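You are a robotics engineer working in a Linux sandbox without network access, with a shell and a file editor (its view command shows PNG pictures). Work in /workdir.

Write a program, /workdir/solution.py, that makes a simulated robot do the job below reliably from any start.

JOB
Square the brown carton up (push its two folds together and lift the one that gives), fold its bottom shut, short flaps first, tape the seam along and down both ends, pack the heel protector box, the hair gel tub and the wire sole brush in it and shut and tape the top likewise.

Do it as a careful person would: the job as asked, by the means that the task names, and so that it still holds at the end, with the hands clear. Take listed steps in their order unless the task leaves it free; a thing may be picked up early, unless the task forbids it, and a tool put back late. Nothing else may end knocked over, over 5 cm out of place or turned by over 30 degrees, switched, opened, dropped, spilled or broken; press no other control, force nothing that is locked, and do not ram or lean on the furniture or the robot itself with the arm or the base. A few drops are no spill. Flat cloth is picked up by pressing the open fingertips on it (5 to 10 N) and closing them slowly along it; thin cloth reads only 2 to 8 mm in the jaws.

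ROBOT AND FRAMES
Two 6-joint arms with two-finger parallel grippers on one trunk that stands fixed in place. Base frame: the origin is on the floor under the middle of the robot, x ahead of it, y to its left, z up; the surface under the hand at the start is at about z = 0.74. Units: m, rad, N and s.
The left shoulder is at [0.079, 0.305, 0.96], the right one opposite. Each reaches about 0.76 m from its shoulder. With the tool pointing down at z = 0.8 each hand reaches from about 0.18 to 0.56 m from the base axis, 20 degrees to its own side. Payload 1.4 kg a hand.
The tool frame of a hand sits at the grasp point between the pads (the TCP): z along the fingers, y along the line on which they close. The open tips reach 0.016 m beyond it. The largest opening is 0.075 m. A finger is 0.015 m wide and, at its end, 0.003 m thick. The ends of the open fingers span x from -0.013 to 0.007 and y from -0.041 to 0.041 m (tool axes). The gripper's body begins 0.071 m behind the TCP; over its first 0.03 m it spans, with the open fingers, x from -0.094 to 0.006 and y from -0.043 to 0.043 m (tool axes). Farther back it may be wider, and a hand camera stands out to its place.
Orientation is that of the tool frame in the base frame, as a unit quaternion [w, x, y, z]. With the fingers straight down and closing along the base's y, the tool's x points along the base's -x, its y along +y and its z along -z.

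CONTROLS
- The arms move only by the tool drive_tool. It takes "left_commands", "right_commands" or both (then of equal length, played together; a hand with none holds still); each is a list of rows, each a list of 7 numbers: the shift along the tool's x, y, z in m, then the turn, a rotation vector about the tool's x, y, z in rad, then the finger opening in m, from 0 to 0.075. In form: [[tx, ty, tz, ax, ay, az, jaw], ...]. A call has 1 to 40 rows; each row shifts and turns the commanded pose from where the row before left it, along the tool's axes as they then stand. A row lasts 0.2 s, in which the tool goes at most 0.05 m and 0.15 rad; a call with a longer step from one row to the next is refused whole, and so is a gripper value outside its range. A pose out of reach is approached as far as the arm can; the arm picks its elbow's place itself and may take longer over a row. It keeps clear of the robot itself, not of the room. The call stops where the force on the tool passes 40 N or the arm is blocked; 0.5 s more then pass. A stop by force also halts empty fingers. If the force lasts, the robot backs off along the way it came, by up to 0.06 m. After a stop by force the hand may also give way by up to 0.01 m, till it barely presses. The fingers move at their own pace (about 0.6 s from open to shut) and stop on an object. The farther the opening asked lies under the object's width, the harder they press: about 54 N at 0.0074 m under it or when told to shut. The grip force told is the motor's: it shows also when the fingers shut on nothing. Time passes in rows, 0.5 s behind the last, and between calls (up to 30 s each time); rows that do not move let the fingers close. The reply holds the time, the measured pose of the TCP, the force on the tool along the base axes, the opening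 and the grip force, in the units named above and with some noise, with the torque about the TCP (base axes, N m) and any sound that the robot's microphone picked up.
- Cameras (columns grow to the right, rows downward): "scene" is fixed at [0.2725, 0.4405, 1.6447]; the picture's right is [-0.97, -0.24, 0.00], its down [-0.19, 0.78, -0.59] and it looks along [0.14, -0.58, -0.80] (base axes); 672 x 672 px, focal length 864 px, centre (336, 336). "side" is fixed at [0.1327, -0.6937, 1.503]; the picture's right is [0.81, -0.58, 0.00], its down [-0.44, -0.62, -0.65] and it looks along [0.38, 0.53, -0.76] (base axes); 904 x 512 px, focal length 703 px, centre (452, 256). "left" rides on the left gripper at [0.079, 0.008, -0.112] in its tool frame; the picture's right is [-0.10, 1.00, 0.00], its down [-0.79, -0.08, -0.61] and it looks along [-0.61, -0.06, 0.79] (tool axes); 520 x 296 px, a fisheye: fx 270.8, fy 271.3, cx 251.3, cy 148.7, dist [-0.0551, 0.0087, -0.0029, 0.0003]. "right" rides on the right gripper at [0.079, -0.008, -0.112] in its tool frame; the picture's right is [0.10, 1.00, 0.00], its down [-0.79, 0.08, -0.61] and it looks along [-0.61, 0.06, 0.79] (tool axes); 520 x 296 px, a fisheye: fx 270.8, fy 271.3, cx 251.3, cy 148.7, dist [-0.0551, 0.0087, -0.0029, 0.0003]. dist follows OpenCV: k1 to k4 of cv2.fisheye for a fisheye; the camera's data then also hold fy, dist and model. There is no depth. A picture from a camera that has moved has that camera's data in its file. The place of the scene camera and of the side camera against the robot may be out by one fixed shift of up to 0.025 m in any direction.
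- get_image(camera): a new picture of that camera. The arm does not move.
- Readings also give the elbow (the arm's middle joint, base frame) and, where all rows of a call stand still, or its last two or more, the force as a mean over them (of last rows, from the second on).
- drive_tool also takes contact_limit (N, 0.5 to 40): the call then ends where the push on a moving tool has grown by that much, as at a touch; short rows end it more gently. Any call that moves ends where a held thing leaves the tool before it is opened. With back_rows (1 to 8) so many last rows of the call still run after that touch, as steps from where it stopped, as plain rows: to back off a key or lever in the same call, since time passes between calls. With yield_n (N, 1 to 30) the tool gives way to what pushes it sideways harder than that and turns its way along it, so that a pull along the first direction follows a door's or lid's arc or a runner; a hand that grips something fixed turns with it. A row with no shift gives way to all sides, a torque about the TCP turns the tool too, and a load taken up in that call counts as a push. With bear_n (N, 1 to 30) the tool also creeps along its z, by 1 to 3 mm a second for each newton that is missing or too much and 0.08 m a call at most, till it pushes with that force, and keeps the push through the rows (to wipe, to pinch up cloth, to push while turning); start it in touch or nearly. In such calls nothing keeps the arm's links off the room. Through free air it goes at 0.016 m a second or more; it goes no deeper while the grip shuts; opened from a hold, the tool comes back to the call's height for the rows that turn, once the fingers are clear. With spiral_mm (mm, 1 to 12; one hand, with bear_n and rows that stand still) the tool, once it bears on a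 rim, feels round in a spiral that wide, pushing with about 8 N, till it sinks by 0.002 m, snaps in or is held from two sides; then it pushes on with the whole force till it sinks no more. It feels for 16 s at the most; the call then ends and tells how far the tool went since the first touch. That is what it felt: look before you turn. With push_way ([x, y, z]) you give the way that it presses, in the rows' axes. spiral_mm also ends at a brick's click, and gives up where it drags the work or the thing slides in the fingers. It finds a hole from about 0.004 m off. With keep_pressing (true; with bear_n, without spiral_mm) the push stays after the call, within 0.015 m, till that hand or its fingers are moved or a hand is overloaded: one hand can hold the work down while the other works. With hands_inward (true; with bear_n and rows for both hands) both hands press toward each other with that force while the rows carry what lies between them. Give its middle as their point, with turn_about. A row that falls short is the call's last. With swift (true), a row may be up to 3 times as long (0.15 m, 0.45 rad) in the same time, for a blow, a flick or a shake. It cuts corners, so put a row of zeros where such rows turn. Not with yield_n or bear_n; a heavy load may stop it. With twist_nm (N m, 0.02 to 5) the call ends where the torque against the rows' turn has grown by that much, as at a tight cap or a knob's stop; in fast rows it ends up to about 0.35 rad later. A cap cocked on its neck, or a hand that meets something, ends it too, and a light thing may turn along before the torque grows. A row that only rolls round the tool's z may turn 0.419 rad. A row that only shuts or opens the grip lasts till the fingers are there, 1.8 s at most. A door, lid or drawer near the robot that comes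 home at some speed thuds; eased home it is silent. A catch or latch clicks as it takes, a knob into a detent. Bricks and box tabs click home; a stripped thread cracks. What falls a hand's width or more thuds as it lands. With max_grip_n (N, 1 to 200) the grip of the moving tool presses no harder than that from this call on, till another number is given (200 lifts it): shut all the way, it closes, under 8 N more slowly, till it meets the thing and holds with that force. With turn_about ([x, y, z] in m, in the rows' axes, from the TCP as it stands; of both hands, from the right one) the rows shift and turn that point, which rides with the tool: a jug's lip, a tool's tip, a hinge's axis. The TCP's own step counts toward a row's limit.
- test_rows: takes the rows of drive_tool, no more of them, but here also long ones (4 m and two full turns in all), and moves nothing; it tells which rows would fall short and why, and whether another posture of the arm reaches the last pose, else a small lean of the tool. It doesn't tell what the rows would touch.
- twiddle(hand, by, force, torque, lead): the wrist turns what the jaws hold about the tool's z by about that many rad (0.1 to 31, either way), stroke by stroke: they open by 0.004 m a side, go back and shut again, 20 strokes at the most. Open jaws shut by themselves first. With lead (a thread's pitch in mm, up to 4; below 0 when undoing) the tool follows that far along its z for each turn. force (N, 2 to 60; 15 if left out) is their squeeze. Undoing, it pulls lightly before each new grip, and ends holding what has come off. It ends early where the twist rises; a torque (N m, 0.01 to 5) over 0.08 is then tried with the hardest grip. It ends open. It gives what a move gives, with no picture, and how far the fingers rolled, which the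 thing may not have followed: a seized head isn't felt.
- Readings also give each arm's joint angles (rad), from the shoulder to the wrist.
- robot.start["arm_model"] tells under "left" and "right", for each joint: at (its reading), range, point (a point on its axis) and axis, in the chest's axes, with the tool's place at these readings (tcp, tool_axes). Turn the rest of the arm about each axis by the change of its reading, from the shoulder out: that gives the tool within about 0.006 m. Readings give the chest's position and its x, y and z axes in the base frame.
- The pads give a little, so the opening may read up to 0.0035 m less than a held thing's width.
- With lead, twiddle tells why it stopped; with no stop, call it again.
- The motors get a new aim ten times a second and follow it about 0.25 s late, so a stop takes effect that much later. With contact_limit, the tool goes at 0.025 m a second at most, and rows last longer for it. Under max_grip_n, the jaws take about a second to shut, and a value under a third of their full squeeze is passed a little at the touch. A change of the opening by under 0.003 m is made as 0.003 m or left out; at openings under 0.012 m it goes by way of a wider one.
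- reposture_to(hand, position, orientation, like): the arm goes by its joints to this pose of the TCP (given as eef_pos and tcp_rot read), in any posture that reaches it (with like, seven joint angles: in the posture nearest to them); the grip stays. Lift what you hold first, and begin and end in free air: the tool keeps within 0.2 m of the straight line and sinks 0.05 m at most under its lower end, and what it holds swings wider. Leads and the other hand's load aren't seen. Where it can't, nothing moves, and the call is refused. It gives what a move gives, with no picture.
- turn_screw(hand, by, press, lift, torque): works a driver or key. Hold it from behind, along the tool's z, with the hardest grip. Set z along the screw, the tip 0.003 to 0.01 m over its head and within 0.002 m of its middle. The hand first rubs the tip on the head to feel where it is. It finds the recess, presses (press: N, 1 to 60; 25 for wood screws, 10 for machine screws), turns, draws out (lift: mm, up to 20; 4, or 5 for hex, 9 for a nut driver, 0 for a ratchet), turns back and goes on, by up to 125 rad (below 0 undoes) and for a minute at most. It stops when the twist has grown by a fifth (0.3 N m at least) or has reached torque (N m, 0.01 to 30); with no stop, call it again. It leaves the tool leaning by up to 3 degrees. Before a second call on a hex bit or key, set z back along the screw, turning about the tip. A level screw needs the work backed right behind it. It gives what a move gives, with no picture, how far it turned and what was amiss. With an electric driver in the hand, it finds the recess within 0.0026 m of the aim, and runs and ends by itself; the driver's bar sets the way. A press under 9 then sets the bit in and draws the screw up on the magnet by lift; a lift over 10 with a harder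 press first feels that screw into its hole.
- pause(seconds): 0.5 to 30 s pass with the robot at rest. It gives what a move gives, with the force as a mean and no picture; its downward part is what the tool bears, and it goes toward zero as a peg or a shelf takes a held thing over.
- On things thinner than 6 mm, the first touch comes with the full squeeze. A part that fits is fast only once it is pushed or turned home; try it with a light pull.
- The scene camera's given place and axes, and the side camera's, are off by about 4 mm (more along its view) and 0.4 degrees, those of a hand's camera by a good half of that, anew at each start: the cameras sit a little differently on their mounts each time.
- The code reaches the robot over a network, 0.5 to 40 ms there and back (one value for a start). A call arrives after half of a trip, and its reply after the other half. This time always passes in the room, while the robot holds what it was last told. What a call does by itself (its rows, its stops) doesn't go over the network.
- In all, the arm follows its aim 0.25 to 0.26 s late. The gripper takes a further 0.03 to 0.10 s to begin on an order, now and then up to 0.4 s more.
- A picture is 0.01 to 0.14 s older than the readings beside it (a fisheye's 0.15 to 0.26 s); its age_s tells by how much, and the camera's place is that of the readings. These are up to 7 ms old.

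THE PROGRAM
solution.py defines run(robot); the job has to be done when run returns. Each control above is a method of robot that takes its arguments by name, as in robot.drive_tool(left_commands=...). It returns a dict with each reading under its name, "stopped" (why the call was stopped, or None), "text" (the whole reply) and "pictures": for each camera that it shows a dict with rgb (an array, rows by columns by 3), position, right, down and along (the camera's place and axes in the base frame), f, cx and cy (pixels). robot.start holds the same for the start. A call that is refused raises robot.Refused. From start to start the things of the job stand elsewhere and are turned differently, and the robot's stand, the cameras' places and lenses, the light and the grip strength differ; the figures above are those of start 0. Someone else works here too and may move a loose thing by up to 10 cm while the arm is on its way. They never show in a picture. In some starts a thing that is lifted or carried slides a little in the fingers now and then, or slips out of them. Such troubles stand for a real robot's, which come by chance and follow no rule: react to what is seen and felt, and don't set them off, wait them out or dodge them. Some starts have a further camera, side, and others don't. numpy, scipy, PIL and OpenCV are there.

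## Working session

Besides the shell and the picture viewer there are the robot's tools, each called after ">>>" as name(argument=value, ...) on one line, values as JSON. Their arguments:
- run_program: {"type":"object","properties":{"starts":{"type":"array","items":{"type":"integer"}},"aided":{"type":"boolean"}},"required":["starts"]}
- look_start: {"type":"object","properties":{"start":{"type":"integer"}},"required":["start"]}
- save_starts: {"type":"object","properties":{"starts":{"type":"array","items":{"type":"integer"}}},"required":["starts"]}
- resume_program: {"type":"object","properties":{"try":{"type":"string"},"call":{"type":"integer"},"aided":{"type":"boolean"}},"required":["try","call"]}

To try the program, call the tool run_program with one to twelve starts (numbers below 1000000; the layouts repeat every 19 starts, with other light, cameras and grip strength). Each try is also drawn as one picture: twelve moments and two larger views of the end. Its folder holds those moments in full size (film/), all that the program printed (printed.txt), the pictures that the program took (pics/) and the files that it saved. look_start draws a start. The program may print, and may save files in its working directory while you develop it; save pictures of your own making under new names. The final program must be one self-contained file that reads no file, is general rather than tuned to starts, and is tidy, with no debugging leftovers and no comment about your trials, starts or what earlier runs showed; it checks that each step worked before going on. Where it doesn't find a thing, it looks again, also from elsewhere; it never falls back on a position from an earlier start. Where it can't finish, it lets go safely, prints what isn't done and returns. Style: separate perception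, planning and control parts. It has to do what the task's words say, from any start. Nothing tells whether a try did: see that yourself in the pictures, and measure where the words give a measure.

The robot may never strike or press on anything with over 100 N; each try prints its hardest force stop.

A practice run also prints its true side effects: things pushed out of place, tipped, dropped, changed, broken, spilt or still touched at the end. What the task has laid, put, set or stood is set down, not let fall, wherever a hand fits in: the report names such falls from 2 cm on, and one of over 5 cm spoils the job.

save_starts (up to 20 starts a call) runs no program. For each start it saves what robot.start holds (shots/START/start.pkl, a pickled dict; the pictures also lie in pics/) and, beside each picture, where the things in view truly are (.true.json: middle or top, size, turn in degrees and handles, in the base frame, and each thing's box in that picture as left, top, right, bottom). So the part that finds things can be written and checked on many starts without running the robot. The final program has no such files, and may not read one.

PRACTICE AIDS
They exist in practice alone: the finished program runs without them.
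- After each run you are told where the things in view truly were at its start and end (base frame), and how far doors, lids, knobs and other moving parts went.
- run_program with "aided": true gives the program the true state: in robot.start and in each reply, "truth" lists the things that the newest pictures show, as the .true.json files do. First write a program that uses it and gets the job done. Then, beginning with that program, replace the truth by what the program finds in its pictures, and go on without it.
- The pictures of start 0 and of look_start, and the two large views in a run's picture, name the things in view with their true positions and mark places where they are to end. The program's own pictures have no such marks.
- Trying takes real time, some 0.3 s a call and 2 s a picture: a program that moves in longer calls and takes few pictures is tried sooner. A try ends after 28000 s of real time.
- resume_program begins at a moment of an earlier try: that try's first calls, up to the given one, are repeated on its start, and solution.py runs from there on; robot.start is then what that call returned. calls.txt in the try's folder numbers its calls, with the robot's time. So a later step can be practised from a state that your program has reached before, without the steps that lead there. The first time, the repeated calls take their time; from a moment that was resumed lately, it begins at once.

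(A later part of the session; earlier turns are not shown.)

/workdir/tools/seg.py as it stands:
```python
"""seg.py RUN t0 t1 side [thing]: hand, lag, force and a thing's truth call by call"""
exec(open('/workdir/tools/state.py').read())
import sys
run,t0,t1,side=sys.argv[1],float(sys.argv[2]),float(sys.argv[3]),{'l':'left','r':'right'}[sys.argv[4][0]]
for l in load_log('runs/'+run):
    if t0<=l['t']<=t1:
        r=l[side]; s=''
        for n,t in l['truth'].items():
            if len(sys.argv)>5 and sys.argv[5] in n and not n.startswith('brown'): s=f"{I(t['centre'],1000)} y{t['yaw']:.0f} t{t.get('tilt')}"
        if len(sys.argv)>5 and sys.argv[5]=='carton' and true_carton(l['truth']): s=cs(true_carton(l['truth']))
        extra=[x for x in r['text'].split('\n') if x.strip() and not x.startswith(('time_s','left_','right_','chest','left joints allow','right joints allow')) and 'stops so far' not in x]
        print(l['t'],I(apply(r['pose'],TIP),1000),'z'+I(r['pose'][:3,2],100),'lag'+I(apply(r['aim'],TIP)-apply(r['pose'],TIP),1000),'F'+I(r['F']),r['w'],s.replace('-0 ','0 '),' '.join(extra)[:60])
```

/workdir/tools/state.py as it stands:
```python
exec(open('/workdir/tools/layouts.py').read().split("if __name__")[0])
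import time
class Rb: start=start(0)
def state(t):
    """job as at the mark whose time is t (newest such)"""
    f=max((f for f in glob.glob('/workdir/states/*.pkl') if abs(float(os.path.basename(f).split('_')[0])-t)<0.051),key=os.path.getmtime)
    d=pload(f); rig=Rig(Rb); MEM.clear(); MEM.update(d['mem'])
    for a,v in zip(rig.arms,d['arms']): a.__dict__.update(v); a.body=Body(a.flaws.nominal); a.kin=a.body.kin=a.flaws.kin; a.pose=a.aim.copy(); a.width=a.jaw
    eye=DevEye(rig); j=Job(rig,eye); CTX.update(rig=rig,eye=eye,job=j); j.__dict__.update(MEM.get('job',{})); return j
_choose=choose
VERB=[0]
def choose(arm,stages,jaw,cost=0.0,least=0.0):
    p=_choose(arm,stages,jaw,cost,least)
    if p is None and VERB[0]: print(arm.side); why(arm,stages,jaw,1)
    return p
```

```bash
cd /workdir && cat src/b4_eye.py src/d0_hands.py
```

```text
def spread_of(thing, shift, turn):
    """By how much the numbers of a thing at rest may be off, if its place is known so well."""
    if not isinstance(thing, Carton):
        return vec(shift, shift, *((0.006, 0.1, 0.1) if thing.kind.fallen else (0.003, 0.01, 0.01)), turn)
    if thing.flat:
        return vec(shift, shift, 0.0005, 0.003, 0.003, turn, *[0.01] * 9)
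    loose = {-1: 0.03 if thing.upright else 0.1, 1: 0.08 if thing.shut else 0.12}
    flaps = np.repeat([0.002 if end in thing.taped else loose[end] for end in (-1, 1)], 4)
    return vec(shift, shift, 0.0015, 0.015, 0.015, turn, 0.03 if thing.taped else 0.12, *flaps)


class Eye:
    """Looks, and keeps a belief about the things on the table and about the robot's own flaws."""

    NAMES = ("carton", *(kind.name for kind in (Gun, *GOODS, Board)))
    ENOUGH, FAIR = 25, 0.36  # a thing is seen with so many points of its edges in view, and so much support for them
    SURE = 18  # with less evidence than this a thing may be a chance likeness
    FAINT = {TUB.name: 0.26, BRUSH.name: 0.26}  # what is glossy or rounded is only missed with less support than this

    def __init__(self, rig):
        self.rig, self.belief, self.fit, self.last_seen = rig, Belief(), None, None
        self.kinds = {kind.name: [kind] for kind in (Gun, *GOODS, Board)}  # the ways in which each thing may lie
        self.hints = {}  # where to look first for the things that are forgotten
        self.proofs = {}  # the best evidence that there has been for each thing
        for arm in rig.arms:
            self.belief = self.belief.with_(arm.side, arm.flaws, Flaws.SPREAD)
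        self.fixed = [name for name in rig.robot.start["pictures"] if name not in SIDES]
        for name in self.fixed:
            camera = Thing(None, View(rig.robot.start["pictures"][name], name).told)
            self.belief = self.belief.with_(name, camera, [0.012] * 3 + [0.007] * 3)

    @property
    def carton(self):
        return self.belief.guesses.get("carton")

    @property
    def board(self):
        """The board as a block; far below the table while it is not found."""
        return self.belief.guesses.get("board", Thing(Board, pose())).hull()[0]

    def knows(self, name):
        return name in self.belief.guesses

    def sure(self, name):
        return self.proofs.get(name, 0) >= self.SURE

    def frame(self, name):
        return self.belief.guesses[name].frame

    def kind(self, name):
        return self.belief.guesses[name].kind

    def whereabouts(self, name):
        """Where a thing is, or else where it was last; None if it has never been seen."""
        return self.frame(name)[:3, 3] if self.knows(name) else self.hints.get(name)

    def packed(self, name):
        return self.knows(name) and self.knows("carton") and self.carton.upright and self.carton.holds(self.frame(name)[:3, 3])

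    def blocks(self, but=()):
        """All that stands on the table besides the carton, as plain blocks."""
        return [BACKGROUND] + [block for name, thing in self.belief.things().items() if name not in ("carton", *but) and not self.packed(name)
                               for block in thing.hull()]

    def expect(self, carton):
        self.belief = self.belief.with_("carton", carton, spread_of(carton, 0.015, 0.12))

    def forget(self, name):
        """Forget a thing that is taken or gone; returns where it lay."""
        frame, self.belief = self.frame(name), self.belief.without(name)
        self.hints[name], self.proofs[name] = frame[:3, 3], 0
        return frame

    def set_down(self, kind, frame):
        """Expect a thing that has left a hand to lie level, right under that place."""
        thing = Thing(kind, pose((*frame[:2, 3], kind.level), rot(Z * yaw_of(frame))))
        self.belief, self.proofs[kind.name] = self.belief.with_(kind.name, thing, spread_of(thing, 0.008, 0.1)), self.SURE

    def drop(self, name, point):
        """Note that a thing has fallen from near a point, and may lie in any way."""
        self.kinds[name], self.hints[name] = FALLEN[name], vec(*point[:2], TABLE)

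    def upset(self, name):
        """Note that a thing may have been knocked over where it lies."""
        self.kinds[name] = FALLEN[name]
        self.set_down(FALLEN[name][0], self.frame(name))

    def see_held(self, kind, arm, hold):
        """The frame of a held thing in the hand's, as the pictures show it; None if they do not."""
        self.belief = self.belief.with_(kind.name, Thing(kind, arm.pose @ hold), [0.005] * 3 + [0.06] * 3)
        self.look(held=kind.name)
        frame = self.forget(kind.name)
        return inverse(arm.pose) @ frame if self.seen(kind.name) else None

    def glimpse(self, name):
        """Whether at least the paint of a good is seen inside of the open carton; it is then taken to lie there."""
        shape = Thing(self.kinds[name][0], pose(Z * (TABLE + 0.02)))
        for place in likely_places(shape, self.fit.views, self.carton.blocks(), 1, (self.carton.frame[:2, 3], 0.08)):
            self.belief = self.belief.with_(name, place, spread_of(place, 0.015, 0.12))
        return self.packed(name)

    def seen(self, name, fit=None):
        support, count = (fit or self.fit).support(name)
        return count >= self.ENOUGH and support >= self.FAIR

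    def lost(self, name, fit=None):
        support, count = (fit or self.fit).support(name)
        return count >= self.ENOUGH and support < self.FAINT.get(name, self.FAIR)

    def tint(self, frame):
        """How much redder the carton is at a frame's origin than to either side of it; None if no picture shows that.

        Red less green is taken, as a share of the card's brightness, since white glare on the tape does not alter that.
        """
        points = apply(frame, np.array([(x, y, 0) for y in (-0.052, 0.052, -0.006, 0.006) for x in (-0.008, 0, 0.008)]))
        scenery, tints = Scenery([block for thing in self.belief.things().values() for block in thing.blocks()]), []
        for view in self.fit.views:
            sight = points - view.place
            shown = view.shows(points) & (scenery.cast(view.place, unit(sight))[0] > np.linalg.norm(sight, axis=1) - 0.006)
            shown = shown.reshape(4, 3).all(1)
            if shown[:2].any() and shown[2:].all() and unit(sight[-1]) @ frame[:3, 2] < -0.25:
                red, green, _ = view.colours(view.project(points.reshape(4, 3, 3))).mean(1).T
                beside = np.flatnonzero(shown[:2])
                tints.append(((red - green)[2:].min() - (red - green)[beside].max()) / (red[beside].max() + 8))
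        return max(tints, default=None)

    def look(self, hands=SIDES, sought=(), held=None):
        """Take pictures, follow up all that they show and search them for the things sought."""
        self.rig.rest()
        self.digest([self._view(name, held is None) for name in (*self.fixed, *hands)], sought, held)
        for arm in self.rig.arms:
            arm.calibrate(self.belief.guesses[arm.side])

    def _view(self, name, cargo_hides):
        own = next((arm for arm in self.rig.arms if arm.side == name), None)
        view = View(self.rig.robot.get_image(camera=name)["pictures"][name], name, own and own.stance)
        for arm in self.rig.arms:
            balls = arm.body.balls(arm.q, arm.body.hand(arm.width))[:9 if arm is own else None] + (0, 0, 0, 0.008)
            view.balls = np.vstack([view.balls, balls, placed(arm.pose, arm.cargo if cargo_hides else [])])
        if own:
            view.mask_hand(own.reading, own.width)
        return view

    def digest(self, views, sought=(), held=None):
        prior = self.belief
        for name in prior.things():
            prior = prior.loosened(name, np.pad((0.002, 0.002, 0, 0, 0, 0.015), (0, len(prior.spans[name]) - 6)))
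        fit = self._first_fit(prior, views)
        for name, thing in prior.things().items():
            if name == "carton":
                fit = self._follow_carton(fit, thing)
            elif name != held and self._doubted(name, fit):
                fit = self._seek(fit, name, self._shapes(name) if thing.kind.fallen else [thing], (thing.frame[:2, 3], 0.14))
        for name in sought:
            goods = [fit.belief.guesses[good.name].frame[:2, 3] for good in GOODS if good.name in fit.belief.guesses]
            if not self.sure(name) and (name != "board" or goods):
                found = self._seek(fit, name, self._shapes(name), (np.mean(goods, 0), 0.12) if name == "board" else None)
                fit = found if found.evidence(name) > self.proofs.get(name, 0) else fit
        if "carton" in fit.belief.guesses and fit.belief.guesses["carton"].flat:
            fit = self._try_half_turn(fit)
        self.belief, self.fit = fit.belief, fit
        if self.seen("carton"):
            self.last_seen = self.carton
        for name in self.belief.things():
            self.proofs[name] = max(self.proofs.get(name, 0), fit.evidence(name))
            if name not in ("carton", held) and not self.packed(name) and not self.kind(name).fallen:
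                self._put_on_support(name)

    def _doubted(self, name, fit):
        """Whether a thing is in view but shows so poorly that it may lie elsewhere, or after a fall in another way."""
        support, count = fit.support(name)
        return count >= self.ENOUGH and support < (0.6 if self.kind(name).fallen and not self.packed(name) else 0.45)

    def _shapes(self, name):
        """A thing that is sought, in each of the ways in which it may lie."""
        if name == "carton":
            return [Carton.lying(0.4, 0, 0, 88 * DEG)]
        return [Thing(kind, pose((0.4, 0, kind.level))) for kind in self.kinds[name]]

    @staticmethod
    def _first_fit(prior, views):
        """The fit of what is known; where a wrist's offsets are still in doubt, the best of several."""
        doubtful = [number for view in views if view.stance for number in prior.spans[view.name][3:6]
                    if prior.covariance[number, number] > (1.5 * DEG) ** 2]
        if not doubtful:
            return Fit(prior, views)
        steps = np.eye(len(prior.covariance) + 6 * len(views))[doubtful] * 4 * DEG
        return max((Fit(prior, views, (40, 20, 10, 5), step) for step in (0 * steps[0], *steps, *-steps)), key=lambda fit: fit.score)

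    def _follow_carton(self, fit, expected):
        """The fit with the carton as expected, or else as it was before, or else in any way in which it may have fallen."""
        fit = self._try_flaps(fit)
        for shapes, distance in (([expected, self.last_seen or expected], 0.12), ([expected, *expected.ways_to_rest()], 0.25)):
            support, count = fit.support("carton")
            if support > (0.4 if expected.shut else 0.48) or count < self.ENOUGH:
                break
            found = self._seek(fit, "carton", shapes, (expected.frame[:2, 3], distance))
            fit = fit if found is fit else self._try_flaps(found)
        return fit

    def _seek(self, fit, name, shapes, near=None):
        """The fit with a thing put where it is seen best, in one of the ways in which it may lie."""
        others = [block for key, thing in fit.belief.things().items() if key not in (name, "board") for block in thing.blocks()]
        fit.place_cameras()
        places = [place for shape in shapes for place in likely_places(shape, fit.views, others, 4, near)]
        return self._try_places(fit, name, [place.named_like(shapes[0]) for place in places] if name == "carton" else places)

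    def _try_places(self, fit, name, places):
        """The best of the fit and those with a thing at other places."""
        known, change, tries = fit.prior.without(name), np.delete(fit.change, fit.prior.spans.get(name, [])), []
        for place in places:
            spread = spread_of(place, 0.015, 0.12)
            tries.append(Fit(known.with_(name, place, spread), fit.views, (16, 8, 5), np.insert(change, len(known.covariance), 0 * spread)))
        DBG2('seek', name, [(round(t.score), np.round(t.support(name), 2).tolist()) for t in tries], round(fit.score))
        return max([fit] + [attempt for attempt in tries if self.seen(name, attempt)], key=lambda attempt: attempt.score)

    def _try_half_turn(self, fit):
        """The fit with the flat carton the other way round, if that is clearly better. Only its slits tell the two ways apart."""
        sheet = fit.belief.guesses["carton"]
        other = self._try_places(fit, "carton", [sheet.moved(turn_about(sheet.frame[:3, 3], Z * math.pi) @ sheet.frame)])
        return other if other.score > fit.score + 8 else fit

    def _try_flaps(self, fit):
        """The fit with other angles for the flaps at the carton's open end, where these show better.

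        A flap whose edges are found is only tried upright, and so is a short one beside a long one that is folded, unless
        it is trapped under that. A flap that is down shows less well.
        """
        for side in (NEAR, FAR, LEFT, RIGHT):
            carton, angles = fit.prior.guesses["carton"], fit.belief.guesses["carton"].flaps[1] / DEG
            if fit.support("carton", [3 * side + 2])[0] > 0.5:
                others = [5] * int(angles[side] > 60)
            else:
                others = (5, 85) if side in (LEFT, RIGHT) and angles[[NEAR, FAR]].max() > 25 else range(-21, 100, 13)
            if carton.flat or 1 in carton.taped or not others:
                continue
            change, tries = fit.change.copy(), []
            change[fit.prior.spans["carton"][11 + side]] = 0
            for angle in others:
                prior = fit.prior.loosened("carton", 0.1 * np.eye(15)[11 + side])
                prior.guesses["carton"] = carton.folded({side: angle * DEG})
                tries.append(Fit(prior, fit.views, (6,), change))
            best = max(tries, key=lambda attempt: attempt.score)
            best = Fit(best.prior, fit.views, (8, 5), best.change)
            DBG2('flap', side, round(fit.belief.guesses["carton"].flaps[1][side] / DEG), np.round(fit.support("carton", [3 * side + 2]), 2), '>', round(best.belief.guesses["carton"].flaps[1][side] / DEG), np.round(best.support("carton", [3 * side + 2]), 2), round(best.score - fit.score))
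            angle, (support, count) = best.belief.guesses["carton"].flaps[1][side] / DEG, best.support("carton", [3 * side + 2])
            if best.score > fit.score + 10 and angle < 105 and count >= self.ENOUGH and support > np.interp(angle, (50, 75), (0.53, 0.38)):
                fit = best
        return fit

    def _put_on_support(self, name):
        """Use that a thing lies level, on the table or on the board."""
        frame, board = self.frame(name), self.board
        inside = (board.half - np.abs(apply(inverse(board.frame), frame[:3, 3])))[:2].min() if self.knows("board") else 0
        level = self.kind(name).level if name in ("gun", "board") else TABLE + 2 * board.half[2] * (inside > 0)
        if name in ("gun", "board") or abs(inside) > 0.01:
            for number, change in zip((2, 3, 4), (level - frame[2, 3], frame[1, 2], -frame[0, 2])):
                self.belief = self.belief.pinned(name, number, change, 0.001 if number == 2 else 0.005)


# =============================================================================
# Control: what all steps are made of
# =============================================================================

# Each hand waits clear of the other one's work, with its camera toward the carton.
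PARKS = {"left": pose((0.33, 0.3, 1.04), hand(-0.9, 0.6)), "right": pose((0.28, -0.55, 0.99), hand(0.35, 0.75))}
LOOKOUTS = vec((0.42, -0.2), (0.44, 0.14), (0.44, -0.55), (0.6, -0.6), (0.33, -0.65), (0.58, -0.1), (0.58, 0.2), (0.33, 0.2), (0.45, 0.42))


def part(paths, first, last=None):
    return {arm: path[first:last] for arm, path in paths.items()}


class Load:
    """A thing in a hand: its frame in the hand's, and the stages by which it was taken."""

    def __init__(self, kind, hold, path):
        self.kind, self.hold, self.path = kind, hold, path


class Hands:
    """Both arms, guided by the eye."""

    def __init__(self, rig, eye):
        self.rig, self.eye = rig, eye
        self.left, self.right = rig.arms
        self.loads, self.homes = {}, {}  # what each hand holds, and where each thing was first taken from

    @property
    def carton(self):
        return self.eye.carton

    def solids(self):
        return [TABLE_TOP, *TRUNK, *self.eye.blocks(), *(self.carton.blocks() if self.carton else ())]

    def waiting(self, arm):
        """The claim of the other arm while it waits."""
        other = self.rig.other(arm)
        return other.claim([(PARKS[other.side], NO_FORCE)], OPEN)

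    # ----- looking

    def park(self, *arms):
        for arm in arms or self.rig.arms:
            if gap(arm.aim, PARKS[arm.side])[0] > 0.015:
                self.rig.travel(arm, PARKS[arm.side], self.solids(), OPEN)

    def view(self, arm, target, sought=(), wall=None):
        """Look at a point with that hand's camera from close by, once the other hand is out of the way."""
        other = self.rig.other(arm)
        self.park(other)
        path = plan_lookout(arm, target, self.solids(), other.claim(), wall)
        self.rig.travel(arm, path[0][0] if path else PARKS[arm.side], self.solids(), OPEN)
        self.eye.look(sought=sought)

    def search(self, name, arm=None):
        """Look for a thing where it should be, and then from elsewhere. Returns whether it is clearly seen."""
        eye, spots = self.eye, [vec(*spot, TABLE) for spot in LOOKOUTS]
        first = eye.whereabouts(name)
        if first is not None:
            spots = [first] + sorted(spots, key=lambda spot: math.dist(spot, first))
        for spot in spots:
            self.view(arm or (self.left if spot[1] > -0.05 else self.right), spot, [name])
            if eye.seen(name) and eye.sure(name):
                return True
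            if eye.lost(name) and name != "carton":
                eye.drop(name, eye.forget(name)[:3, 3])
            arm = None
        return False

    def find(self, name, arm=None):
        """Search for a thing. Except for the carton, a faint sighting will do if there is no better one."""
        if not self.search(name, arm) and (name == "carton" or not self.eye.knows(name)):
            raise Trouble("the %s is not found" % name)

    def inspect(self, expected, arm):
        """See what a step has made of the carton."""
        self.eye.expect(expected)
        self.find("carton", arm)

    def glance(self, expected):
        """Look at the carton with the hands where they are."""
        self.eye.expect(expected)
        self.eye.look()

    # ----- getting to a thing

    def approach(self, paths, *jaws):
        """Bring the hands to the first stages of their paths."""
        if not paths or not all(paths.values()):
            raise OutOfReach("the hands cannot get there")
        for (arm, path), jaw in reversed(list(zip(paths.items(), jaws))):
            self.rig.travel(arm, path[0][0], self.solids(), jaw)
        for arm in paths:
            self.rig.settle(arm)
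        return paths

    def reach(self, name, plan, *jaws):
        """Approach the paths that plan() gives, look from there, and plan again if the thing is not where it was."""
        for _ in range(4):
            before, paths = self.eye.frame(name), self.approach(plan(), *jaws)
            self.eye.look([arm.side for arm in paths])
            if self.eye.lost(name):
                break
            moved = amiss(before, self.eye.frame(name))
            if moved < 0.015:
                return paths if moved < 0.004 else self.approach(plan(), *jaws)
        raise Trouble("the %s is not where it was" % name)

    def pinch(self, *arms):
        """Shut the fingers on flaps."""
        self.rig.follow({}, dict.fromkeys(arms, SHUT), max_grip_n=FULL_GRIP)
        if not all(0.0012 < arm.width < 0.006 for arm in arms):
            raise Trouble("the fingers missed a flap")

    # ----- taking and leaving

    def take(self, arm, kind, plan):
        """Grip a thing and lift it by the first three stages of the path that plan() gives; returns all of that path."""
        rig = self.rig
        self.park(rig.other(arm))
        path = self.reach(kind.name, lambda: {arm: plan()}, kind.jaw)[arm]
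        if self.eye.kind(kind.name) is not kind:
            raise Trouble("the %s lies in another way" % kind.name)
        rig.move(arm, path[1], speed=0.08)
        before = self.eye.frame(kind.name)
        self.eye.look([arm.side])
        if math.dist(before[:3, 3], self.eye.whereabouts(kind.name)) > 0.012:
            raise Trouble("the %s is not where it was" % kind.name)
        rig.settle(arm)
        rig.grip(arm, SHUT, max_grip_n=kind.squeeze)
        DBG('took', kind.name, arm.width)
        if abs(arm.width - kind.girth) > 0.008 + 0.005 * kind.fallen:
            self.eye.upset(kind.name)
            raise Trouble("the fingers missed the " + kind.name)
        self.homes.setdefault(kind.name, self.eye.frame(kind.name))
        self.loads[arm] = Load(kind, inverse(arm.pose) @ self.eye.forget(kind.name), path[:3])
        self.bear(arm)
        rig.move(arm, path[2], speed=0.08)
        self.bear(arm)
        return path

    def bear(self, arm, look=False):
        """Make sure that a hand still has its load, if need be see how that sits, and return it."""
        load = self.loads[arm]
        hold = self.eye.see_held(load.kind, arm, load.hold) if look else None
        if arm.width < load.kind.girth / 2:
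            raise Trouble("the %s has slipped out" % load.kind.name)
        if look: DBG('held', None if hold is None else (I((inverse(load.hold) @ hold)[:3, 3], 1000), I(rotvec((inverse(load.hold) @ hold)[:3, :3]) / DEG)))
        load.hold = load.hold if hold is None else hold
        arm.carry(placed(load.hold, load.kind.balls), load.kind.weight, apply(load.hold, load.kind.heavy_at))
        return load

    def release(self, arm, jaw):
        """Open the fingers and note where the load is left."""
        load = self.loads.pop(arm)
        arm.carry()
        self.eye.set_down(load.kind, arm.pose @ load.hold)
        self.rig.grip(arm, jaw)

    def put(self, arm, path=None):
        """Set the load down by the stages of taking it somewhere, or else where it came from."""
        rig, load = self.rig, self.bear(arm)
        back, there, lifted = path or load.path
        rig.travel(arm, lifted[0], self.solids(), speed=0.18)
        self.bear(arm)
        rig.settle(arm)
        rig.move(arm, there, speed=0.06)
        arm.carry()
        rig.move(arm, (there[0], -Z * 2), speed=0.06)
        rig.move(arm, there)
        self.release(arm, load.kind.jaw)
        rig.move(arm, back, speed=0.1)
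        self.eye.look([arm.side])

    def withdraw(self, arm):
        """Ease off and draw a hand out of what it was doing."""
        arm.relax()
        self.rig.move(arm, arm.pose, speed=0.1)
        if arm not in self.loads and arm.jaw < arm.width - 0.001:
            self.rig.grip(arm, arm.width + 0.016)
        path = plan_withdrawal(arm, Obstacles(self.solids(), self.rig.other(arm).claim()))
        if path:
            self.rig.move(arm, *path, speed=0.08)

    def let_go(self):
        """Put down what the hands hold and park them."""
        self.rig.rest(1.0)
        for arm, load in list(self.loads.items()):
            if arm.width < load.kind.girth / 2:
                self.eye.drop(self.loads.pop(arm).kind.name, arm.pose[:3, 3])
                arm.carry()
        for arm in self.rig.arms:
            if gap(arm.pose, PARKS[arm.side])[0] > 0.03:
                self.withdraw(arm)
        for arm in list(self.loads):
            self.park(self.rig.other(arm))
            self.put(arm)
        self.park()

    def achieve(self, done, step, tries):
        """Repeat a step till it is seen to have worked; after a mishap, let go and find the carton first."""
        upset = False
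        for tried in range(tries + 1):
            try:
                if upset:
                    self.let_go()
                    if self.carton:
                        self.inspect(self.carton, self.right)
                    SHOW('again')
                    MARK()
                if done():
                    return True
                upset = False
                if tried < tries:
                    step()
                    MARK()
            except Exception as trouble:  # a refused call or a fit that breaks down is a mishap, too
                print("A step did not work:", trouble)
                WHERE(trouble)
                upset = True
        return False
```

```bash
cd /workdir && cat src/c_control.py && sed -n 1,60p tools/pics.py && cat exp/r.py exp/all.py tools/mk.sh
```

```text
# =============================================================================
# Control
# =============================================================================

ROW_TIME, MAX_ROWS = 0.2, 40
STIFFNESS = vec(80, 80, 80, 10, 10, 10)  # N m per rad, from the shoulder to the wrist
LEVERS = vec(0.5, 0.5, 0.35, 0.25, 0.19, 0.06)  # about how far the fingertips are from each joint's axis
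FINGERTIP = vec(0, 0, 0.016)
NO_FORCE = np.zeros(3)
# An arm that ends a call much farther from its command counts as blocked: in a firm push, and in a light one.
MAX_STRAIN, LIGHT_STRAIN = 0.114, 0.085


class Trouble(Exception):
    """A step that did not work."""


class OutOfReach(Trouble):
    """A step that cannot be done where the thing now is."""


class Arm:
    """One arm: its model, its last reading, its true pose by that, the pose aimed at and the pose that it was told for it."""

    def __init__(self, side, reading, model):
        self.side = side
        self.flaws = Flaws(Kinematics(model[side], np.array(reading["chest position"])))
        self.body = Body(self.flaws.nominal)
        self.kin = self.body.kin = self.flaws.kin
        self.carry()
        self.read(reading)
        self.aim, self.told, self.adrift = self.pose, self.reading, False
        self.push = NO_FORCE  # the force that the working point of the tool is to exert
        self.trim = np.zeros(6)  # what is added to the joints against friction and unforeseen loads
        self.jaw = OPEN if self.width > OPEN - 0.003 else self.width

    def read(self, reading):
        w, x, y, z = reading[self.side + "_tcp_rot"]
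        self.reading = pose(reading[self.side + "_eef_pos"], Rotation.from_quat([x, y, z, w]).as_matrix())
        self.force = np.array(reading.get(self.side + "_mean force", reading[self.side + "_ft_force"]))
        self.moment = np.array(reading[self.side + "_moment"])
        self.width = reading[self.side + "_grip_width"]
        self.q = np.array(reading[self.side + "_joint angles"])[[0, 1, 3, 4, 5, 6]]
        self.stance = self.q, self.kin.burden(self.q, self.weight_at, self.weight)
        self.pose = self.flaws.true(self.reading, *self.stance)

    def calibrate(self, flaws):
        """Take a better guess at the arm's flaws; the arm itself stays where it is."""
        before, self.flaws, self.kin, self.body.kin = self.pose, flaws, flaws.kin, flaws.kin
        self.pose = flaws.true(self.reading, *self.stance)
        self.aim = self.pose @ inverse(before) @ self.aim

    def carry(self, cargo=np.zeros((0, 4)), weight=0.0, weight_at=np.zeros(3)):
        """Note what the hand holds: its balls, its weight and where that acts."""
        self.cargo, self.weight, self.weight_at, self.point = cargo, weight, weight_at, FINGERTIP

    def relax(self):
        """Aim at where the hand is."""
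        self.aim, self.push, self.trim = self.pose, NO_FORCE, np.zeros(6)

    @property
    def lag(self):
        """From where the working point is to where it is aimed, leaving out the way in which it pushes."""
        lag = apply(self.aim, self.point) - apply(self.pose, self.point)
        return lag - self.push * (self.push @ lag) / max(self.push @ self.push, 1e-9)

    def give(self, T, push):
        """The posture at a pose, and how far its soft joints give way under the load and the push."""
        q = self.kin.joints(T)
        torque = sum((force[..., None, :] @ self.kin.jacobian(q, apply(T, point))[..., :3, :])[..., 0, :]
                     for point, force in ((self.point, push), (self.weight_at, Z * self.weight)))
        return q, torque / STIFFNESS

    def loaded(self, T, push, strain=MAX_STRAIN):
        """The pose to tell so that the soft arm stands at T while it bears its load and pushes."""
        q, give = self.give(T, push)
        behind = (T if gap(T, self.pose)[0] < 0.04 else self.aim)[:3, 3] - self.pose[:3, 3]
        motors = q - self.flaws.sag * self.kin.burden(q, self.weight_at, self.weight)
        shares = np.arange(25, -1, -1)[:, None] / 25
        told = self.flaws.nominal.forward(motors + shares * (give + self.trim)) @ inverse(self.kin.forward(q)) @ T
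        bearable = np.linalg.norm(told[:, :3, 3] - told[-1, :3, 3] + behind, axis=1) < strain
        return told[bearable.argmax() if bearable.any() else -1]

    def retrim(self, most, gain=0.8, evenly=False):
        """Make up for what the arm trails behind its aim, with about so many newtons at most: in each joint, or evenly in all."""
        limit = most * LEVERS / STIFFNESS
        wanted = shifted(self.aim, apply(self.pose, self.point) + self.lag - apply(self.aim, self.point))
        trim = self.trim + gain * (self.kin.joints(wanted) - self.kin.joints(self.pose))
        self.trim = trim / max(1, np.abs(trim / limit).max()) if evenly else np.clip(trim, -limit, limit)

    def margin(self, T, push=NO_FORCE):
        """How far (rad) the arm stays from its limits at a pose, and at the pose that it is told for that."""
        q, give = self.give(T, push)
        return np.minimum(self.kin.margin(T), self.kin.slack(q + give))

    def held(self, jaw=None):
        """The balls that ride on the tool: its cargo, then the hand."""
        return np.vstack([self.cargo, self.body.hand(max(self.jaw, self.width) if jaw is None else jaw)])

    def claim(self, path=None, jaw=None):
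        """The room that the arm takes from the other one along a path: truly, and as the robot reckons it."""
        held, stances = self.held(jaw), [self.give(*stage) for stage in path or [(self.aim, self.push)]]
        return np.hstack([(self.body.balls(q, held), self.body.reckoned(q + give, held)) for q, give in stances])


class Rig:
    """The robot, driven by tool poses in the base frame. A stage is a pose, or a pose and a push."""

    def __init__(self, robot, model=None):
        self.robot = robot
        self.left, self.right = self.arms = [Arm(s, robot.start, model or robot.start["arm_model"]) for s in SIDES]
        self.reply, self.sounds = robot.start, []

    def note(self, reply):
        """Take in a reply: its readings and the sounds that it tells of."""
        self.reply = reply
        self.sounds += re.findall(r"\w+", " ".join(re.findall(r"heard:(.*)", reply["text"])))
        for arm in self.arms:
            arm.read(reply)
        return reply

    def follow(self, paths, jaws=None, speed=0.15, spin=0.6, strain=MAX_STRAIN, **options):
        """Lead the arms through their lists of stages, in step. Returns why it stopped just short of the end, or None."""
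        jaws, paths = jaws or {}, dict(paths)
        for a in self.arms:
            if a.adrift:
                self._take_over(a)
                paths.setdefault(a, [(a.aim, a.push)])
        arms = [a for a in self.arms if a in paths or a in jaws]
        steps = {a: [(a.aim, a.push, a.told)] for a in arms}
        stages = max([len(p) for p in paths.values()] + [1])
        for i in range(stages):
            goals, most = {}, strain if i == stages - 1 else MAX_STRAIN
            for a in arms:
                stage = paths[a][min(i, len(paths[a]) - 1)] if a in paths else (a.aim, a.push)
                aim, push = stage if isinstance(stage, tuple) else (stage, NO_FORCE)
                goals[a] = (aim, push, a.loaded(aim, push, most) if a in paths else a.told)
            gaps = [gap(steps[a][-1][2], goals[a][2]) for a in arms]
            count = max(1, *(math.ceil(max(d / speed, r / spin) / ROW_TIME - 1e-6) for d, r in gaps))
            for a in arms:
                start, goal = steps[a][-1], goals[a]
                steps[a] += [(blend(start[0], goal[0], s), (1 - s) * start[1] + s * goal[1], blend(start[2], goal[2], s))
                             for s in np.arange(1, count + 1) / count]
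        for a in arms:
            a.jaw = float(np.clip(jaws.get(a, a.jaw), SHUT, OPEN))
        for first in range(0, len(steps[arms[0]]) - 1, MAX_ROWS):
            parts = {a: steps[a][first:first + MAX_ROWS + 1] for a in arms}
            rows = {a.side + "_commands": [self._row(A[2], B[2], a.jaw) for A, B in zip(p, p[1:])]
                    for a, p in parts.items()}
            reply = self.note(self.robot.drive_tool(**rows, **options))
            stopped = reply["stopped"] or ("out of reach" if "out of reach" in reply["text"] else None)
            for a in arms:
                a.aim, a.push, a.told = steps[a][-1] if stopped else parts[a][-1]
            if stopped:
                for a in self.arms if reply["stopped"] else arms:
                    a.trim, a.adrift = a.trim / 2, True
                if "force" in stopped or max(gap(a.pose, a.aim)[0] for a in arms) > 0.035:
                    for a in self.arms:
                        a.relax()
                    raise Trouble(stopped)
                return stopped
        return None

    def _take_over(self, arm):
        """After a stop the robot's command for the arm is not known; give it a new one where the arm stands."""
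        x, y, z, w = Rotation.from_matrix(arm.reading[:3, :3]).as_quat()
        arm.told, arm.adrift = arm.reading, False
        try:
            self.note(self.robot.reposture_to(hand=arm.side, position=arm.told[:3, 3].tolist(), orientation=[w, x, y, z],
                                              like=np.insert(arm.q, 2, 0.0).tolist()))
        except self.robot.Refused as refusal:
            print("The %s arm keeps the command that it was stopped with: %s" % (arm.side, refusal))

    @staticmethod
    def _row(A, B, jaw):
        step = inverse(A) @ B
        return [float(v) for v in (*step[:3, 3], *rotvec(step[:3, :3]), jaw)]

    def move(self, arm, *path, jaw=None, **options):
        return self.follow({arm: list(path)}, {} if jaw is None else {arm: jaw}, **options)

    def other(self, arm):
        return self.right if arm is self.left else self.left

    def travel(self, arm, goal, blocks, jaw=None, speed=0.24):
        """Take an arm through free air to a pose, round the blocks and the other arm."""
        arm.trim = np.zeros(6)
        held = arm.held(None if jaw is None else max(jaw, arm.width))
        ends, claim = arm.kin.joints(np.array([arm.aim, goal])), self.other(arm).claim()
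        route = (find_route(arm.body, held, Obstacles([*blocks, background(arm.body.balls(ends, held))], claim), *ends)
                 or find_route(arm.body, held, Obstacles(blocks, claim), *ends))
        if route is None:
            raise Trouble("the %s arm has no free way" % arm.side)
        path = []
        for a, b in zip(route, route[1:]):
            count = max(1, math.ceil(np.abs(b - a).max() / 0.02))
            path += [arm.kin.forward(a + (b - a) * k / count) for k in range(1, count + 1)]
        rows = [arm.aim]
        for T, ahead in zip(path, path[1:]):
            far, turn = gap(rows[-1], ahead)
            if max(far / speed, turn / 0.7) > 0.9 * ROW_TIME:
                rows.append(T)
        self.move(arm, *rows[1:], goal, jaw=jaw, speed=speed, spin=0.7)

    def creep(self, paths, most=10.0, jaws=None, near=0.005, tries=3, speed=0.06, **options):
        """Lead the arms through their stages, catching up at each, so that they keep to the way against resistance."""
        for i in range(max(len(p) for p in paths.values())):
            lags = dict.fromkeys(paths, np.inf)
            for _ in range(tries):
                stopped = self.follow({a: [p[min(i, len(p) - 1)]] for a, p in paths.items()},
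                                      {a: j[i] for a, j in (jaws or {}).items()}, speed=speed, **options)
                if stopped:
                    return stopped
                for a in paths:
                    stuck = np.linalg.norm(a.lag) > max(0.7 * lags[a], 0.01)
                    a.retrim(most, 2.0 if stuck else 0.8)
                    lags[a] = np.linalg.norm(a.lag)
                if max(lags.values()) < near:
                    break
        return None

    def settle(self, arm, rounds=2):
        """Take out what the soft arm trails behind its aim in free air."""
        for _ in range(rounds):
            if max(np.multiply(gap(arm.pose, arm.aim), (1, 0.1))) < 0.002:
                break
            arm.retrim(10.0, evenly=True)
            self.move(arm, arm.aim)

    def grip(self, arm, jaw, **options):
        return self.follow({}, {arm: jaw}, **options)

    def rest(self, seconds=0.5):
        self.note(self.robot.pause(seconds=seconds))
"""raw pictures of looks: pics.py RUN t:cam[:x0,y0,x1,y1[,k]] ..."""
exec(open('/workdir/tools/replay.py').read().split("if __name__=='__main__':\n    L=")[0])
L=sights(sys.argv[1]); ims=[]
for a in sys.argv[2:]:
    t,cam,*box=a.split(':'); d=min(L,key=lambda d:abs(d['t']-float(t)))
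    im=next(cv2.imdecode(v.rgb,1) for v in d['views'] if v.name==cam)[:,:,::-1].copy()
    if box:
        b=[float(x) for x in box[0].split(',')]; im=im[int(b[1]):int(b[3]),int(b[0]):int(b[2])]; k=b[4] if len(b)>4 else 1; im=cv2.resize(im,None,fx=k,fy=k,interpolation=cv2.INTER_CUBIC)
    cv2.putText(im,f"{d['t']:.0f} {cam}",(3,14),0,0.5,(0,255,255),1); ims.append(im)
tile(ims,width=1570)
def run(robot):
    j=get_job(robot); CTX.update(most=3,upto=8)
    if SKIP()==3: j.torn=True
    try: builtins.print('LEFT',j.do()[:1])
    except SystemExit: builtins.print('stopped at task',SKIP())
def run(robot):
    CTX.update(most=7,upto=99)
    j=get_job(robot)
    try: builtins.print('LEFT',j.do()[:1])
    except SystemExit: builtins.print('stopped at task',SKIP())
#!/bin/bash
# usage: mk.sh exp/foo.py  -> builds an experiment as solution.py
cd /workdir
cat $(ls src/[a-d]*_*.py | LC_ALL=C sort) src/dbg.py "$@" > solution.py
python3 -m py_compile solution.py
```

```bash
cd /workdir && grep -n "def plan_taping" -B45 -A75 src/b9_plans.py; ls runs/118_start109 runs/118_start109/film; cut -c1-170 runs/118_start109/dev.txt | sed -n 1,140p
```

```text
438-        flap = state.flap(RIGHT, 1)
439-        share = np.clip(angle / (80 * DEG), 0, 1)
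440-        point = apply(flap, (0, Carton.CARD + off, 0.047)) + np.outer(share * aside, carton.frame[:3, 1])
441-        return Stage(touching(point, flap[:3, 1], turns), around(blocks, state, [(RIGHT, 1)], claim))
442-
443-    angles = np.linspace(min(carton.flaps[1][RIGHT], 80 * DEG), 102 * DEG, 7)
444-    stages = [stage(a, off, 0, early) for a, off in zip([angles[0], *angles], [0.018] + [0] * 7)]
445-    stages += [stage(angles[-1], 0, near * DEG, late) for near in (45, 80)]
446-    stages.append(Stage(shifted(stages[-1].poses, Z * 0.08), stages[-1].space))
447-    stages.insert(0, Stage(shifted(stages[0].poses, Z * 0.03 + carton.frame[:3, 0] * 0.01), stages[0].space))
448-    facing = -turns[:, :, 2] @ carton.flap(RIGHT, 1, angles[0])[:3, 1]
449-    return choose(arm, stages, SHUT, np.where(facing > 0.05, 1 + turns[:, 2, 2], np.inf), -0.002)
450-
451-
452-CLAMPING = [(0.075, OPEN), (0.035, OPEN), (0.025, 0.058), (0.014, 0.038), (0.005, 0.027), (-0.002, 0.027)]  # height, opening
453-
454-
455-def plan_clamp(arm, carton, blocks):
456-    """A path for open fingers that come down on both long flaps and draw together as these shut."""
457-    u, f = carton.frame[:3, 0], carton.frame[:3, 1]
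458-    turns = turns_about(f)
459-    shut = around(blocks, carton.folded(dict.fromkeys(range(4), 90 * DEG)), ALL)
460-    seam = apply(carton.frame, (-0.06, 0, Carton.HINGE[1] + Carton.CARD))
461-    stages = [Stage(touching(seam + Z * height, Z, turns), shut) for height, _ in CLAMPING]
462-    stages.append(Stage(stages[-1].poses, shut, -Z * 14))
463-    path = choose(arm, stages, 0.06, 2 * np.abs(turns[:, :, 2] @ u - 0.65))
464-    return path and path[:-1]
465-
466-
467-# =============================================================================
468-# Planning: taping
469-# =============================================================================
470-
471-_END, _TOP = Carton.LENGTH / 2 + Carton.CARD + Gun.RADIUS, Carton.HINGE[1] + Carton.CARD + Gun.RADIUS
472-# The roller's x and z on the carton, the gun's tilt in degrees, and its push along x and downward.
473-# The tape tears where it spans more than about 0.05 m without being pressed on.
474-STICKING = [(_END + 0.03, 0, 0, 0, 0), (_END, 0, 0, 0, 0), *((_END - 0.005, z, 0, -5, 0) for z in (0, 0.016))]
475-UP_AND_ON = [*((_END - 0.005, z, 0, -5, 0) for z in (0.032, 0.044)), (_END - 0.005, _TOP - 0.005, 0, -2, 0),
476-             (0.082, _TOP + 0.001, 7, 0, 0), (0.076, _TOP, 9, 0, 6), *((x, _TOP, 12, 0, 8) for x in (0.065, 0.04, 0.01))]
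477-ALONG = [(x, _TOP, tilt, 0, 8) for x, tilt in ((-0.015, 22), (-0.04, 33), (-0.06, 44), (-0.08, 55))]
478-OVER = [(-0.097, _TOP, 58, 0, 5), (-0.115, _TOP - 0.002, 60, 0, 1), (-_END - 0.01, 0.04, 62, 0, 0), (-_END - 0.006, 0.024, 62, 0, 0)]
479-DOWN = [(-_END, z, 62, 5, 0) for z in (0.024, 0.014, 0.005)]
480-CUTTING = [(-_END, 0.005, tilt, 2, 0) for tilt in (52, 44, 36, 28, 20)]
481-
482-
483:def plan_taping(carton, hold, moments):
484-    """The path of the hand for some moments of the taping; hold is the gun's frame in the hand's."""
485-    u = carton.frame[:3, 0]
486-    path = []
487-    for x, z, tilt, along, down in moments:
488-        turn = rot(np.cross(u, Z) * tilt * DEG) @ np.column_stack([-Z, u, np.cross(u, Z)])
489-        path.append((pose(apply(carton.frame, (x, 0, z)) - turn @ Gun.ROLLER, turn) @ inverse(hold), u * along - Z * down))
490-    return path
491-
492-
493-def can_tape(arm, carton, hold):
494-    """Whether the hand reaches all of the way."""
495-    return min(arm.margin(*stage) for stage in plan_taping(carton, hold, STICKING + UP_AND_ON + ALONG + OVER + DOWN + CUTTING[:-1])) > 0.03
496-
497-
498-def plan_steady(arm, carton, blocks, claim, least):
499-    """A path for a fingertip that reaches in from the left and presses the shut carton on the table, beside the tape."""
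500-    turns, space = TURNS[(TURNS[:, 1, 2] < -0.6) & (TURNS[:, 2, 2] < -0.1)], around(blocks, carton, ALL, claim)
501-
502-    def plan(x, y):
503-        spot = apply(carton.frame, (x, y, Carton.HINGE[1] + Carton.CARD))
504-        stages = [Stage(touching(spot + Z * h, Z, turns), space, -Z * push) for h, push in ((0.03, 0), (0, 0), (0, 13))]
505-        return choose(arm, stages, SHUT, 1.5 * (1 + turns[:, 2, 2]), least)
506-
507-    return next(filter(None, (plan(x, y) for x, y in ((-0.02, 0.035), (-0.05, 0.035), (-0.06, 0.048), (-0.08, 0.04)))), None)
508-
509-
510-SHUTTING_PLACES = vec(0.44, -0.21, -56 * DEG), vec(0.47, -0.22, -55 * DEG)  # x, y and yaw for the bottom and for the top
511-
512-
513-def can_shut(left, right, carton, blocks):
514-    """Whether the hands can do all that has to be done at the open end of the carton where it stands."""
515-    creased = carton.folded({LEFT: 85 * DEG})
516-    if not (can_tape(right, carton, inverse(Gun.TAPING[0])) and plan_clamp(left, carton, blocks)
517-            and plan_roll(left, creased.folded({NEAR: SPRUNG}), FAR, blocks)):
518-        return False
519-    roll = plan_roll(left, creased, NEAR, blocks)
520-    return bool(roll and plan_tuck(right, creased, blocks, left.claim(roll[2:3], 0.004), left.claim(roll[3:], 0.016))
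521-                and all(plan_stow(right, carton, good) for good in GOODS if carton.taped)
522-                and plan_roomy_brace(left, right, carton, carton.frame, blocks))
523-
524-
525-def shutting_place(left, right, sealed, blocks, tried):
526-    """The place nearest to the best one, apart from those tried, where the carton can be shut once so many of its ends are sealed."""
527-    carton, best = Carton(np.eye(4)), SHUTTING_PLACES[sealed]
528-    carton = carton.with_tape().flipped() if sealed else carton
529-
530-    def away(place, others):
531-        return min((np.linalg.norm((place - other) * (1, 1, 0.2)) for other in others), default=1.0)
532-
533-    places = [best + (x, y, yaw * DEG) for x in (0, 0.015, -0.015, 0.03) for y in (0, -0.02, 0.02) for yaw in (0, 5, -5)]
534-    places = sorted(places, key=lambda place: (away(place, tried) < 0.022, away(place, [best])))
535-    return next((place for place in places if can_shut(left, right, carton.standing(*place), blocks)), places[0])
536-
537-
538-# =============================================================================
539-# Planning: taking things and setting them down
540-# =============================================================================
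541-
542-STOWING_TILT, RAKING_JAW = 12, 0.028
543-TABLE_EDGE = 0.33  # nearer to the robot than this there may be no table
544-
545-
546-def taking(grips, space):
547-    """The stages in which a thing is taken at one of the tool poses and lifted."""
548-    return [Stage(T, space) for T in (grips @ pose(-Z * 0.07), grips, shifted(grips, Z * 0.04))]
549-
550-
551-def plan_transfer(arm, grips, start, goal, space, jaw, cost=0.0):
552-    """The stages of taking a thing by one of the grips, followed by those of the same grip at the goal."""
553-    return choose(arm, taking(start @ grips, space) + taking(goal @ grips, space), jaw, cost, 0.002)
554-
555-
556-def plan_righting(arm, frame, goal, space):
557-    """A path that raises the flipped gun by its handle till it hangs, followed by four stages that would do so at a goal.
558-
runs/118_start109:
calls.txt
dev.txt
film
film.png
log.pkl
pics
printed.txt
sights.pkl
solution.py

runs/118_start109/film:
00_0s.png
01_154s.png
02_444s.png
03_607s.png
04_726s.png
05_923s.png
06_946s.png
07_1036s.png
08_1064s.png
09_1143s.png
10_1185s.png
11_1221s.png
<t34.1 c32> Done: finding the things
took gun 0.0217
<t55.1 c56> Done: laying the tape gun ready
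slide to c(425 -259 746) yaw-99 z(-99 16 0) sk87 +(1 -0 -1 -1) -(1 0 -0 -1)
[slid] ?
<t81.1 c78> [squared] ?
<t120.4 c118> Done: squaring the carton up
place (440 -210 -56)
carry left c(440 -210 854) yaw-56 z(0 0 100) sk6 +(-1 -0 0 2) -(-1 -1 -0 -1) (0.37, 0.0189, 0.0204)
[carried] ?
<t148.4 c141> [both] ?
[sheared] ?
[square] ?
[turned] ?
[braced] ?
[pinched 0.0245] ?
[creased] ?
<t206.6 c195> [trapped] ?
<t244.8 c232> [rolled] ?
<t265.2 c250> took gun 0.0217
[clamp] ?
held ('(-1 -3 5)', '(-8 -3 -1)')
felt (2 -2 -0)
felt (-0 -0 6)
  <row 6 (right hand): the arm was blocked>felt (0 0 -3)
felt (-4 6 0)
felt (-1 1 0)
A step did not work: the tape is not cut
   @t372.6 shut>tape>cut_tape 
[again] ?
<t410.9 c370> tints [np.float32(-0.020578349), np.float32(-0.02727121), np.float32(-0.007076634), np.float32(-0.00362214), np.float32(-0.0022143112)]
took gun 0.022
[clamp] ?
held ('(-1 -3 2)', '(-5 -2 -1)')
felt (-1 1 0)
felt (-0 -0 4)
  <snap>felt (0 0 -1)
felt (-10 9 0)
felt (-0 0 0)
  <snap>[taped] ?
<t553.6 c492> tints [np.float32(-0.0049753455), np.float32(-0.0040389337), np.float32(0.16585304), None, np.float32(0.15052406)]
took gun 0.0217
[clamp] ?
held ('(-2 -2 2)', '(-4 -2 -0)')
felt (10 -10 -0)
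felt (-0 -0 23)
felt (-0 -0 41)
A step did not work: out of reach
   @t672.5 shut>tape>draw_gun>creep>_logged>follow 
The right arm keeps the command that it was stopped with: it found no way there; nothing moved
A step did not work: stopped in row 38 (right hand): the arm was blocked; the commanded pose is now the measured one
   @t684.7 let_go>put>travel>move>_logged>follow 
[again] ?
<t717.7 c613> tints [np.float32(-0.0016590843), np.float32(-0.013189198), np.float32(0.17082624), np.float32(0.09327958), np.float32(0.15879731)]
   @t725.5 shut>tape the carton cannot be taped where it stands
nudge right (0, 0.048100000000000004, np.float64(0.105)) c(195 -54 854) yaw-20 z(-1 -1 100) sk2 +(90 89 92 88) -(1 3 2 1)
[nudged] ?
<t811.7 c657> took gun 0.0217
[clamp] ?
held ('(-3 -1 -3)', '(-1 -0 -2)')
felt (7 -4 -0)
felt (-0 -0 2)
felt (-0 -0 0)
  <right hand out of reach, approached as far as the arm can: row 5 (row 5: the arm would meet the robot's body; short by 0.006 m and 0.017 rad)>A step did not work: out 
   @t890.0 shut>tape>draw_gun>creep>_logged>follow 
[again] ?
<t924.0 c752> tints [0.13, 0.17, 0.17, 0.1, 0.17]
took gun 0.0217
[clamp] ?
held ('(-1 -2 -2)', '(-0 0 -1)')
felt (-1 0 0)
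felt (-0 -0 4)
felt (-0 -0 5)
  <right hand out of reach, approached as far as the arm can: row 1 (row 1: the arm would meet the robot's body; short by 0.008 m and 0.035 rad)>A step did not work: out 
   @t999.5 shut>tape>draw_gun>creep>_logged>follow 
[again] ?
<t1034.0 c854> tints [0.12, 0.17, 0.17, 0.09, 0.16]
took gun 0.0217
[clamp] ?
held ('(-1 -2 -3)', '(-0 0 -1)')
felt (-1 0 0)
felt (-0 -0 3)
felt (-0 -0 4)
  <right hand out of reach, approached as far as the arm can: row 1 (row 1: the arm would meet the robot's body; short by 0.007 m and 0.035 rad)>A step did not work: out 
   @t1109.9 shut>tape>draw_gun>creep>_logged>follow 
[again] ?
<t1144.5 c956> tints [0.12, 0.17, 0.18, 0.1, 0.16]
took gun 0.0217
[clamp] ?
held ('(-1 -0 -2)', '(-0 0 -1)')
felt (-0 0 0)
felt (-0 -0 3)
felt (-0 -0 4)
  <right hand out of reach, approached as far as the arm can: row 1 (row 1: the arm would meet the robot's body; short by 0.008 m and 0.035 rad)>A step did not work: out 
   @t1220.5 shut>tape>draw_gun>creep>_logged>follow 
```

```bash
cd /workdir && python3 tools/pics.py 118_start109 311:scene:100,200,620,620,1.2 311:right 311:left 468:scene:100,200,620,620,1.2 468:right 468:left 2>&1 | tail -3; python3 tools/seg.py 118_start109 305 375 r | cut -c1-200
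```

```text
309.6 (559 -335 1036) z(75 61 -27) lag(-1 2 6) F(8 -4 -3) 0.0217  
310.4 (557 -333 1040) z(75 61 -26) lag(0 0 2) F(8 -4 -3) 0.0217  
314.4 (565 -332 1039) z(83 51 -21) lag(1 -1 3) F(4 -2 -3) 0.0217  
315.6 (547 -311 1042) z(83 51 -21) lag(1 1 -0) F(8 -3 -2) 0.0217  
317.4 (543 -305 1045) z(83 52 -19) lag(1 -1 -2) F(5 -6 -4) 0.0217  
318.3 (544 -304 1052) z(84 51 -21) lag(1 -2 6) F(2 -4 -6) 0.0217  
319.0 (542 -304 1057) z(84 50 -21) lag(2 -2 1) F(3 -3 -5) 0.0217  
319.9 (541 -303 1073) z(84 50 -20) lag(2 -1 1) F(2 -4 -4) 0.0217  
320.9 (542 -303 1084) z(84 50 -21) lag(1 -1 2) F(3 -3 -6) 0.0217  
322.2 (539 -296 1104) z(82 53 -20) lag(4 -8 -3) F(-3 -0 -7) 0.0217  
323.7 (504 -260 1114) z(86 48 -17) lag(6 -4 -4) F(2 -1 -3) 0.0217  
324.4 (506 -262 1111) z(86 48 -18) lag(4 -2 -1) F(-3 0 -7) 0.0217  
326.2 (503 -255 1104) z(85 48 -20) lag(-1 1 6) F(3 -1 3) 0.0217  
327.5 (490 -242 1104) z(87 47 -18) lag(-1 4 6) F(5 -1 5) 0.0217  
328.2 (489 -239 1104) z(86 47 -18) lag(-1 1 6) F(2 -2 5) 0.0217  
329.4 (475 -218 1104) z(86 48 -17) lag(-1 -0 6) F(1 -1 4) 0.0217  
330.5 (456 -195 1104) z(86 48 -17) lag(-1 -0 6) F(2 -2 3) 0.0217  
332.8 (455 -194 1104) z(86 48 -17) lag(-0 -0 6) F(1 -1 3) 0.0217  
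335.7 (455 -194 1104) z(86 48 -17) lag(-0 -0 6) F(1 -1 4) 0.0217  
337.9 (417 -150 1104) z(88 46 -11) lag(2 -0 -4) F(-1 0 -0) 0.0217  stopped in row 6 (right hand): the arm was blocked; the comm
341.7 (381 -106 1092) z(90 44 -9) lag(0 2 -2) F(2 -1 7) 0.0217  
343.4 (348 -63 1076) z(90 43 -5) lag(0 -0 -3) F(1 1 6) 0.0217  
344.9 (319 -26 1051) z(91 42 -2) lag(-0 -1 -1) F(1 -2 7) 0.0217  
347.5 (301 -5 1045) z(91 41 -1) lag(2 1 3) F(0 -2 2) 0.0217  
348.6 (288 16 1038) z(91 42 1) lag(1 -2 3) F(0 -2 -4) 0.0217  
349.4 (290 16 1038) z(91 41 2) lag(-1 -2 3) F(0 1 -2) 0.0217  
350.7 (280 25 1011) z(92 40 2) lag(0 1 3) F(0 -4 -3) 0.0217  
351.6 (282 23 999) z(91 41 2) lag(1 0 -1) F(-1 2 -4) 0.0217  
355.5 (282 23 999) z(91 41 2) lag(1 1 -0) F(-0 1 -2) 0.0217  
356.2 (282 23 999) z(91 41 2) lag(1 0 -0) F(-0 -0 -3) 0.0217  
357.0 (282 23 998) z(91 41 2) lag(1 0 -0) F(-1 2 -4) 0.0217  
358.2 (282 23 998) z(91 41 2) lag(1 0 -0) F(-1 1 -2) 0.0217  
358.9 (282 23 998) z(91 41 2) lag(1 0 -0) F(-0 0 -4) 0.0217  
361.0 (282 23 998) z(91 41 3) lag(1 0 -0) F(-1 -0 -2) 0.0217  
361.9 (282 22 998) z(91 41 3) lag(1 1 -0) F(-0 1 -3) 0.0217  
363.4 (288 14 997) z(92 39 1) lag(-1 4 2) F(-2 3 -4) 0.0217  
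364.1 (290 13 996) z(91 40 1) lag(-4 5 2) F(-2 7 -8) 0.0217  
364.8 (290 13 989) z(91 40 2) lag(-4 6 -1) F(-3 3 -1) 0.0217  
365.8 (293 13 983) z(90 43 3) lag(-2 -0 -4) F(-4 4 -2) 0.0217  
366.5 (292 12 979) z(91 42 2) lag(-2 1 0) F(-2 2 -1) 0.0217  
367.9 (305 -6 1001) z(91 40 -3) lag(-0 0 1) F(-2 3 -8) 0.0217  
369.1 (317 -22 1014) z(91 41 -6) lag(1 0 2) F(-2 3 -5) 0.0217  
370.2 (329 -39 1027) z(90 43 -10) lag(3 -1 1) F(-2 2 -6) 0.0217  
371.5 (345 -53 1043) z(89 44 -10) lag(2 -6 -6) F(-0 6 -4) 0.0217  
372.6 (361 -70 1050) z(88 46 -12) lag(2 -9 -8) F(-2 3 -3) 0.0217  
```

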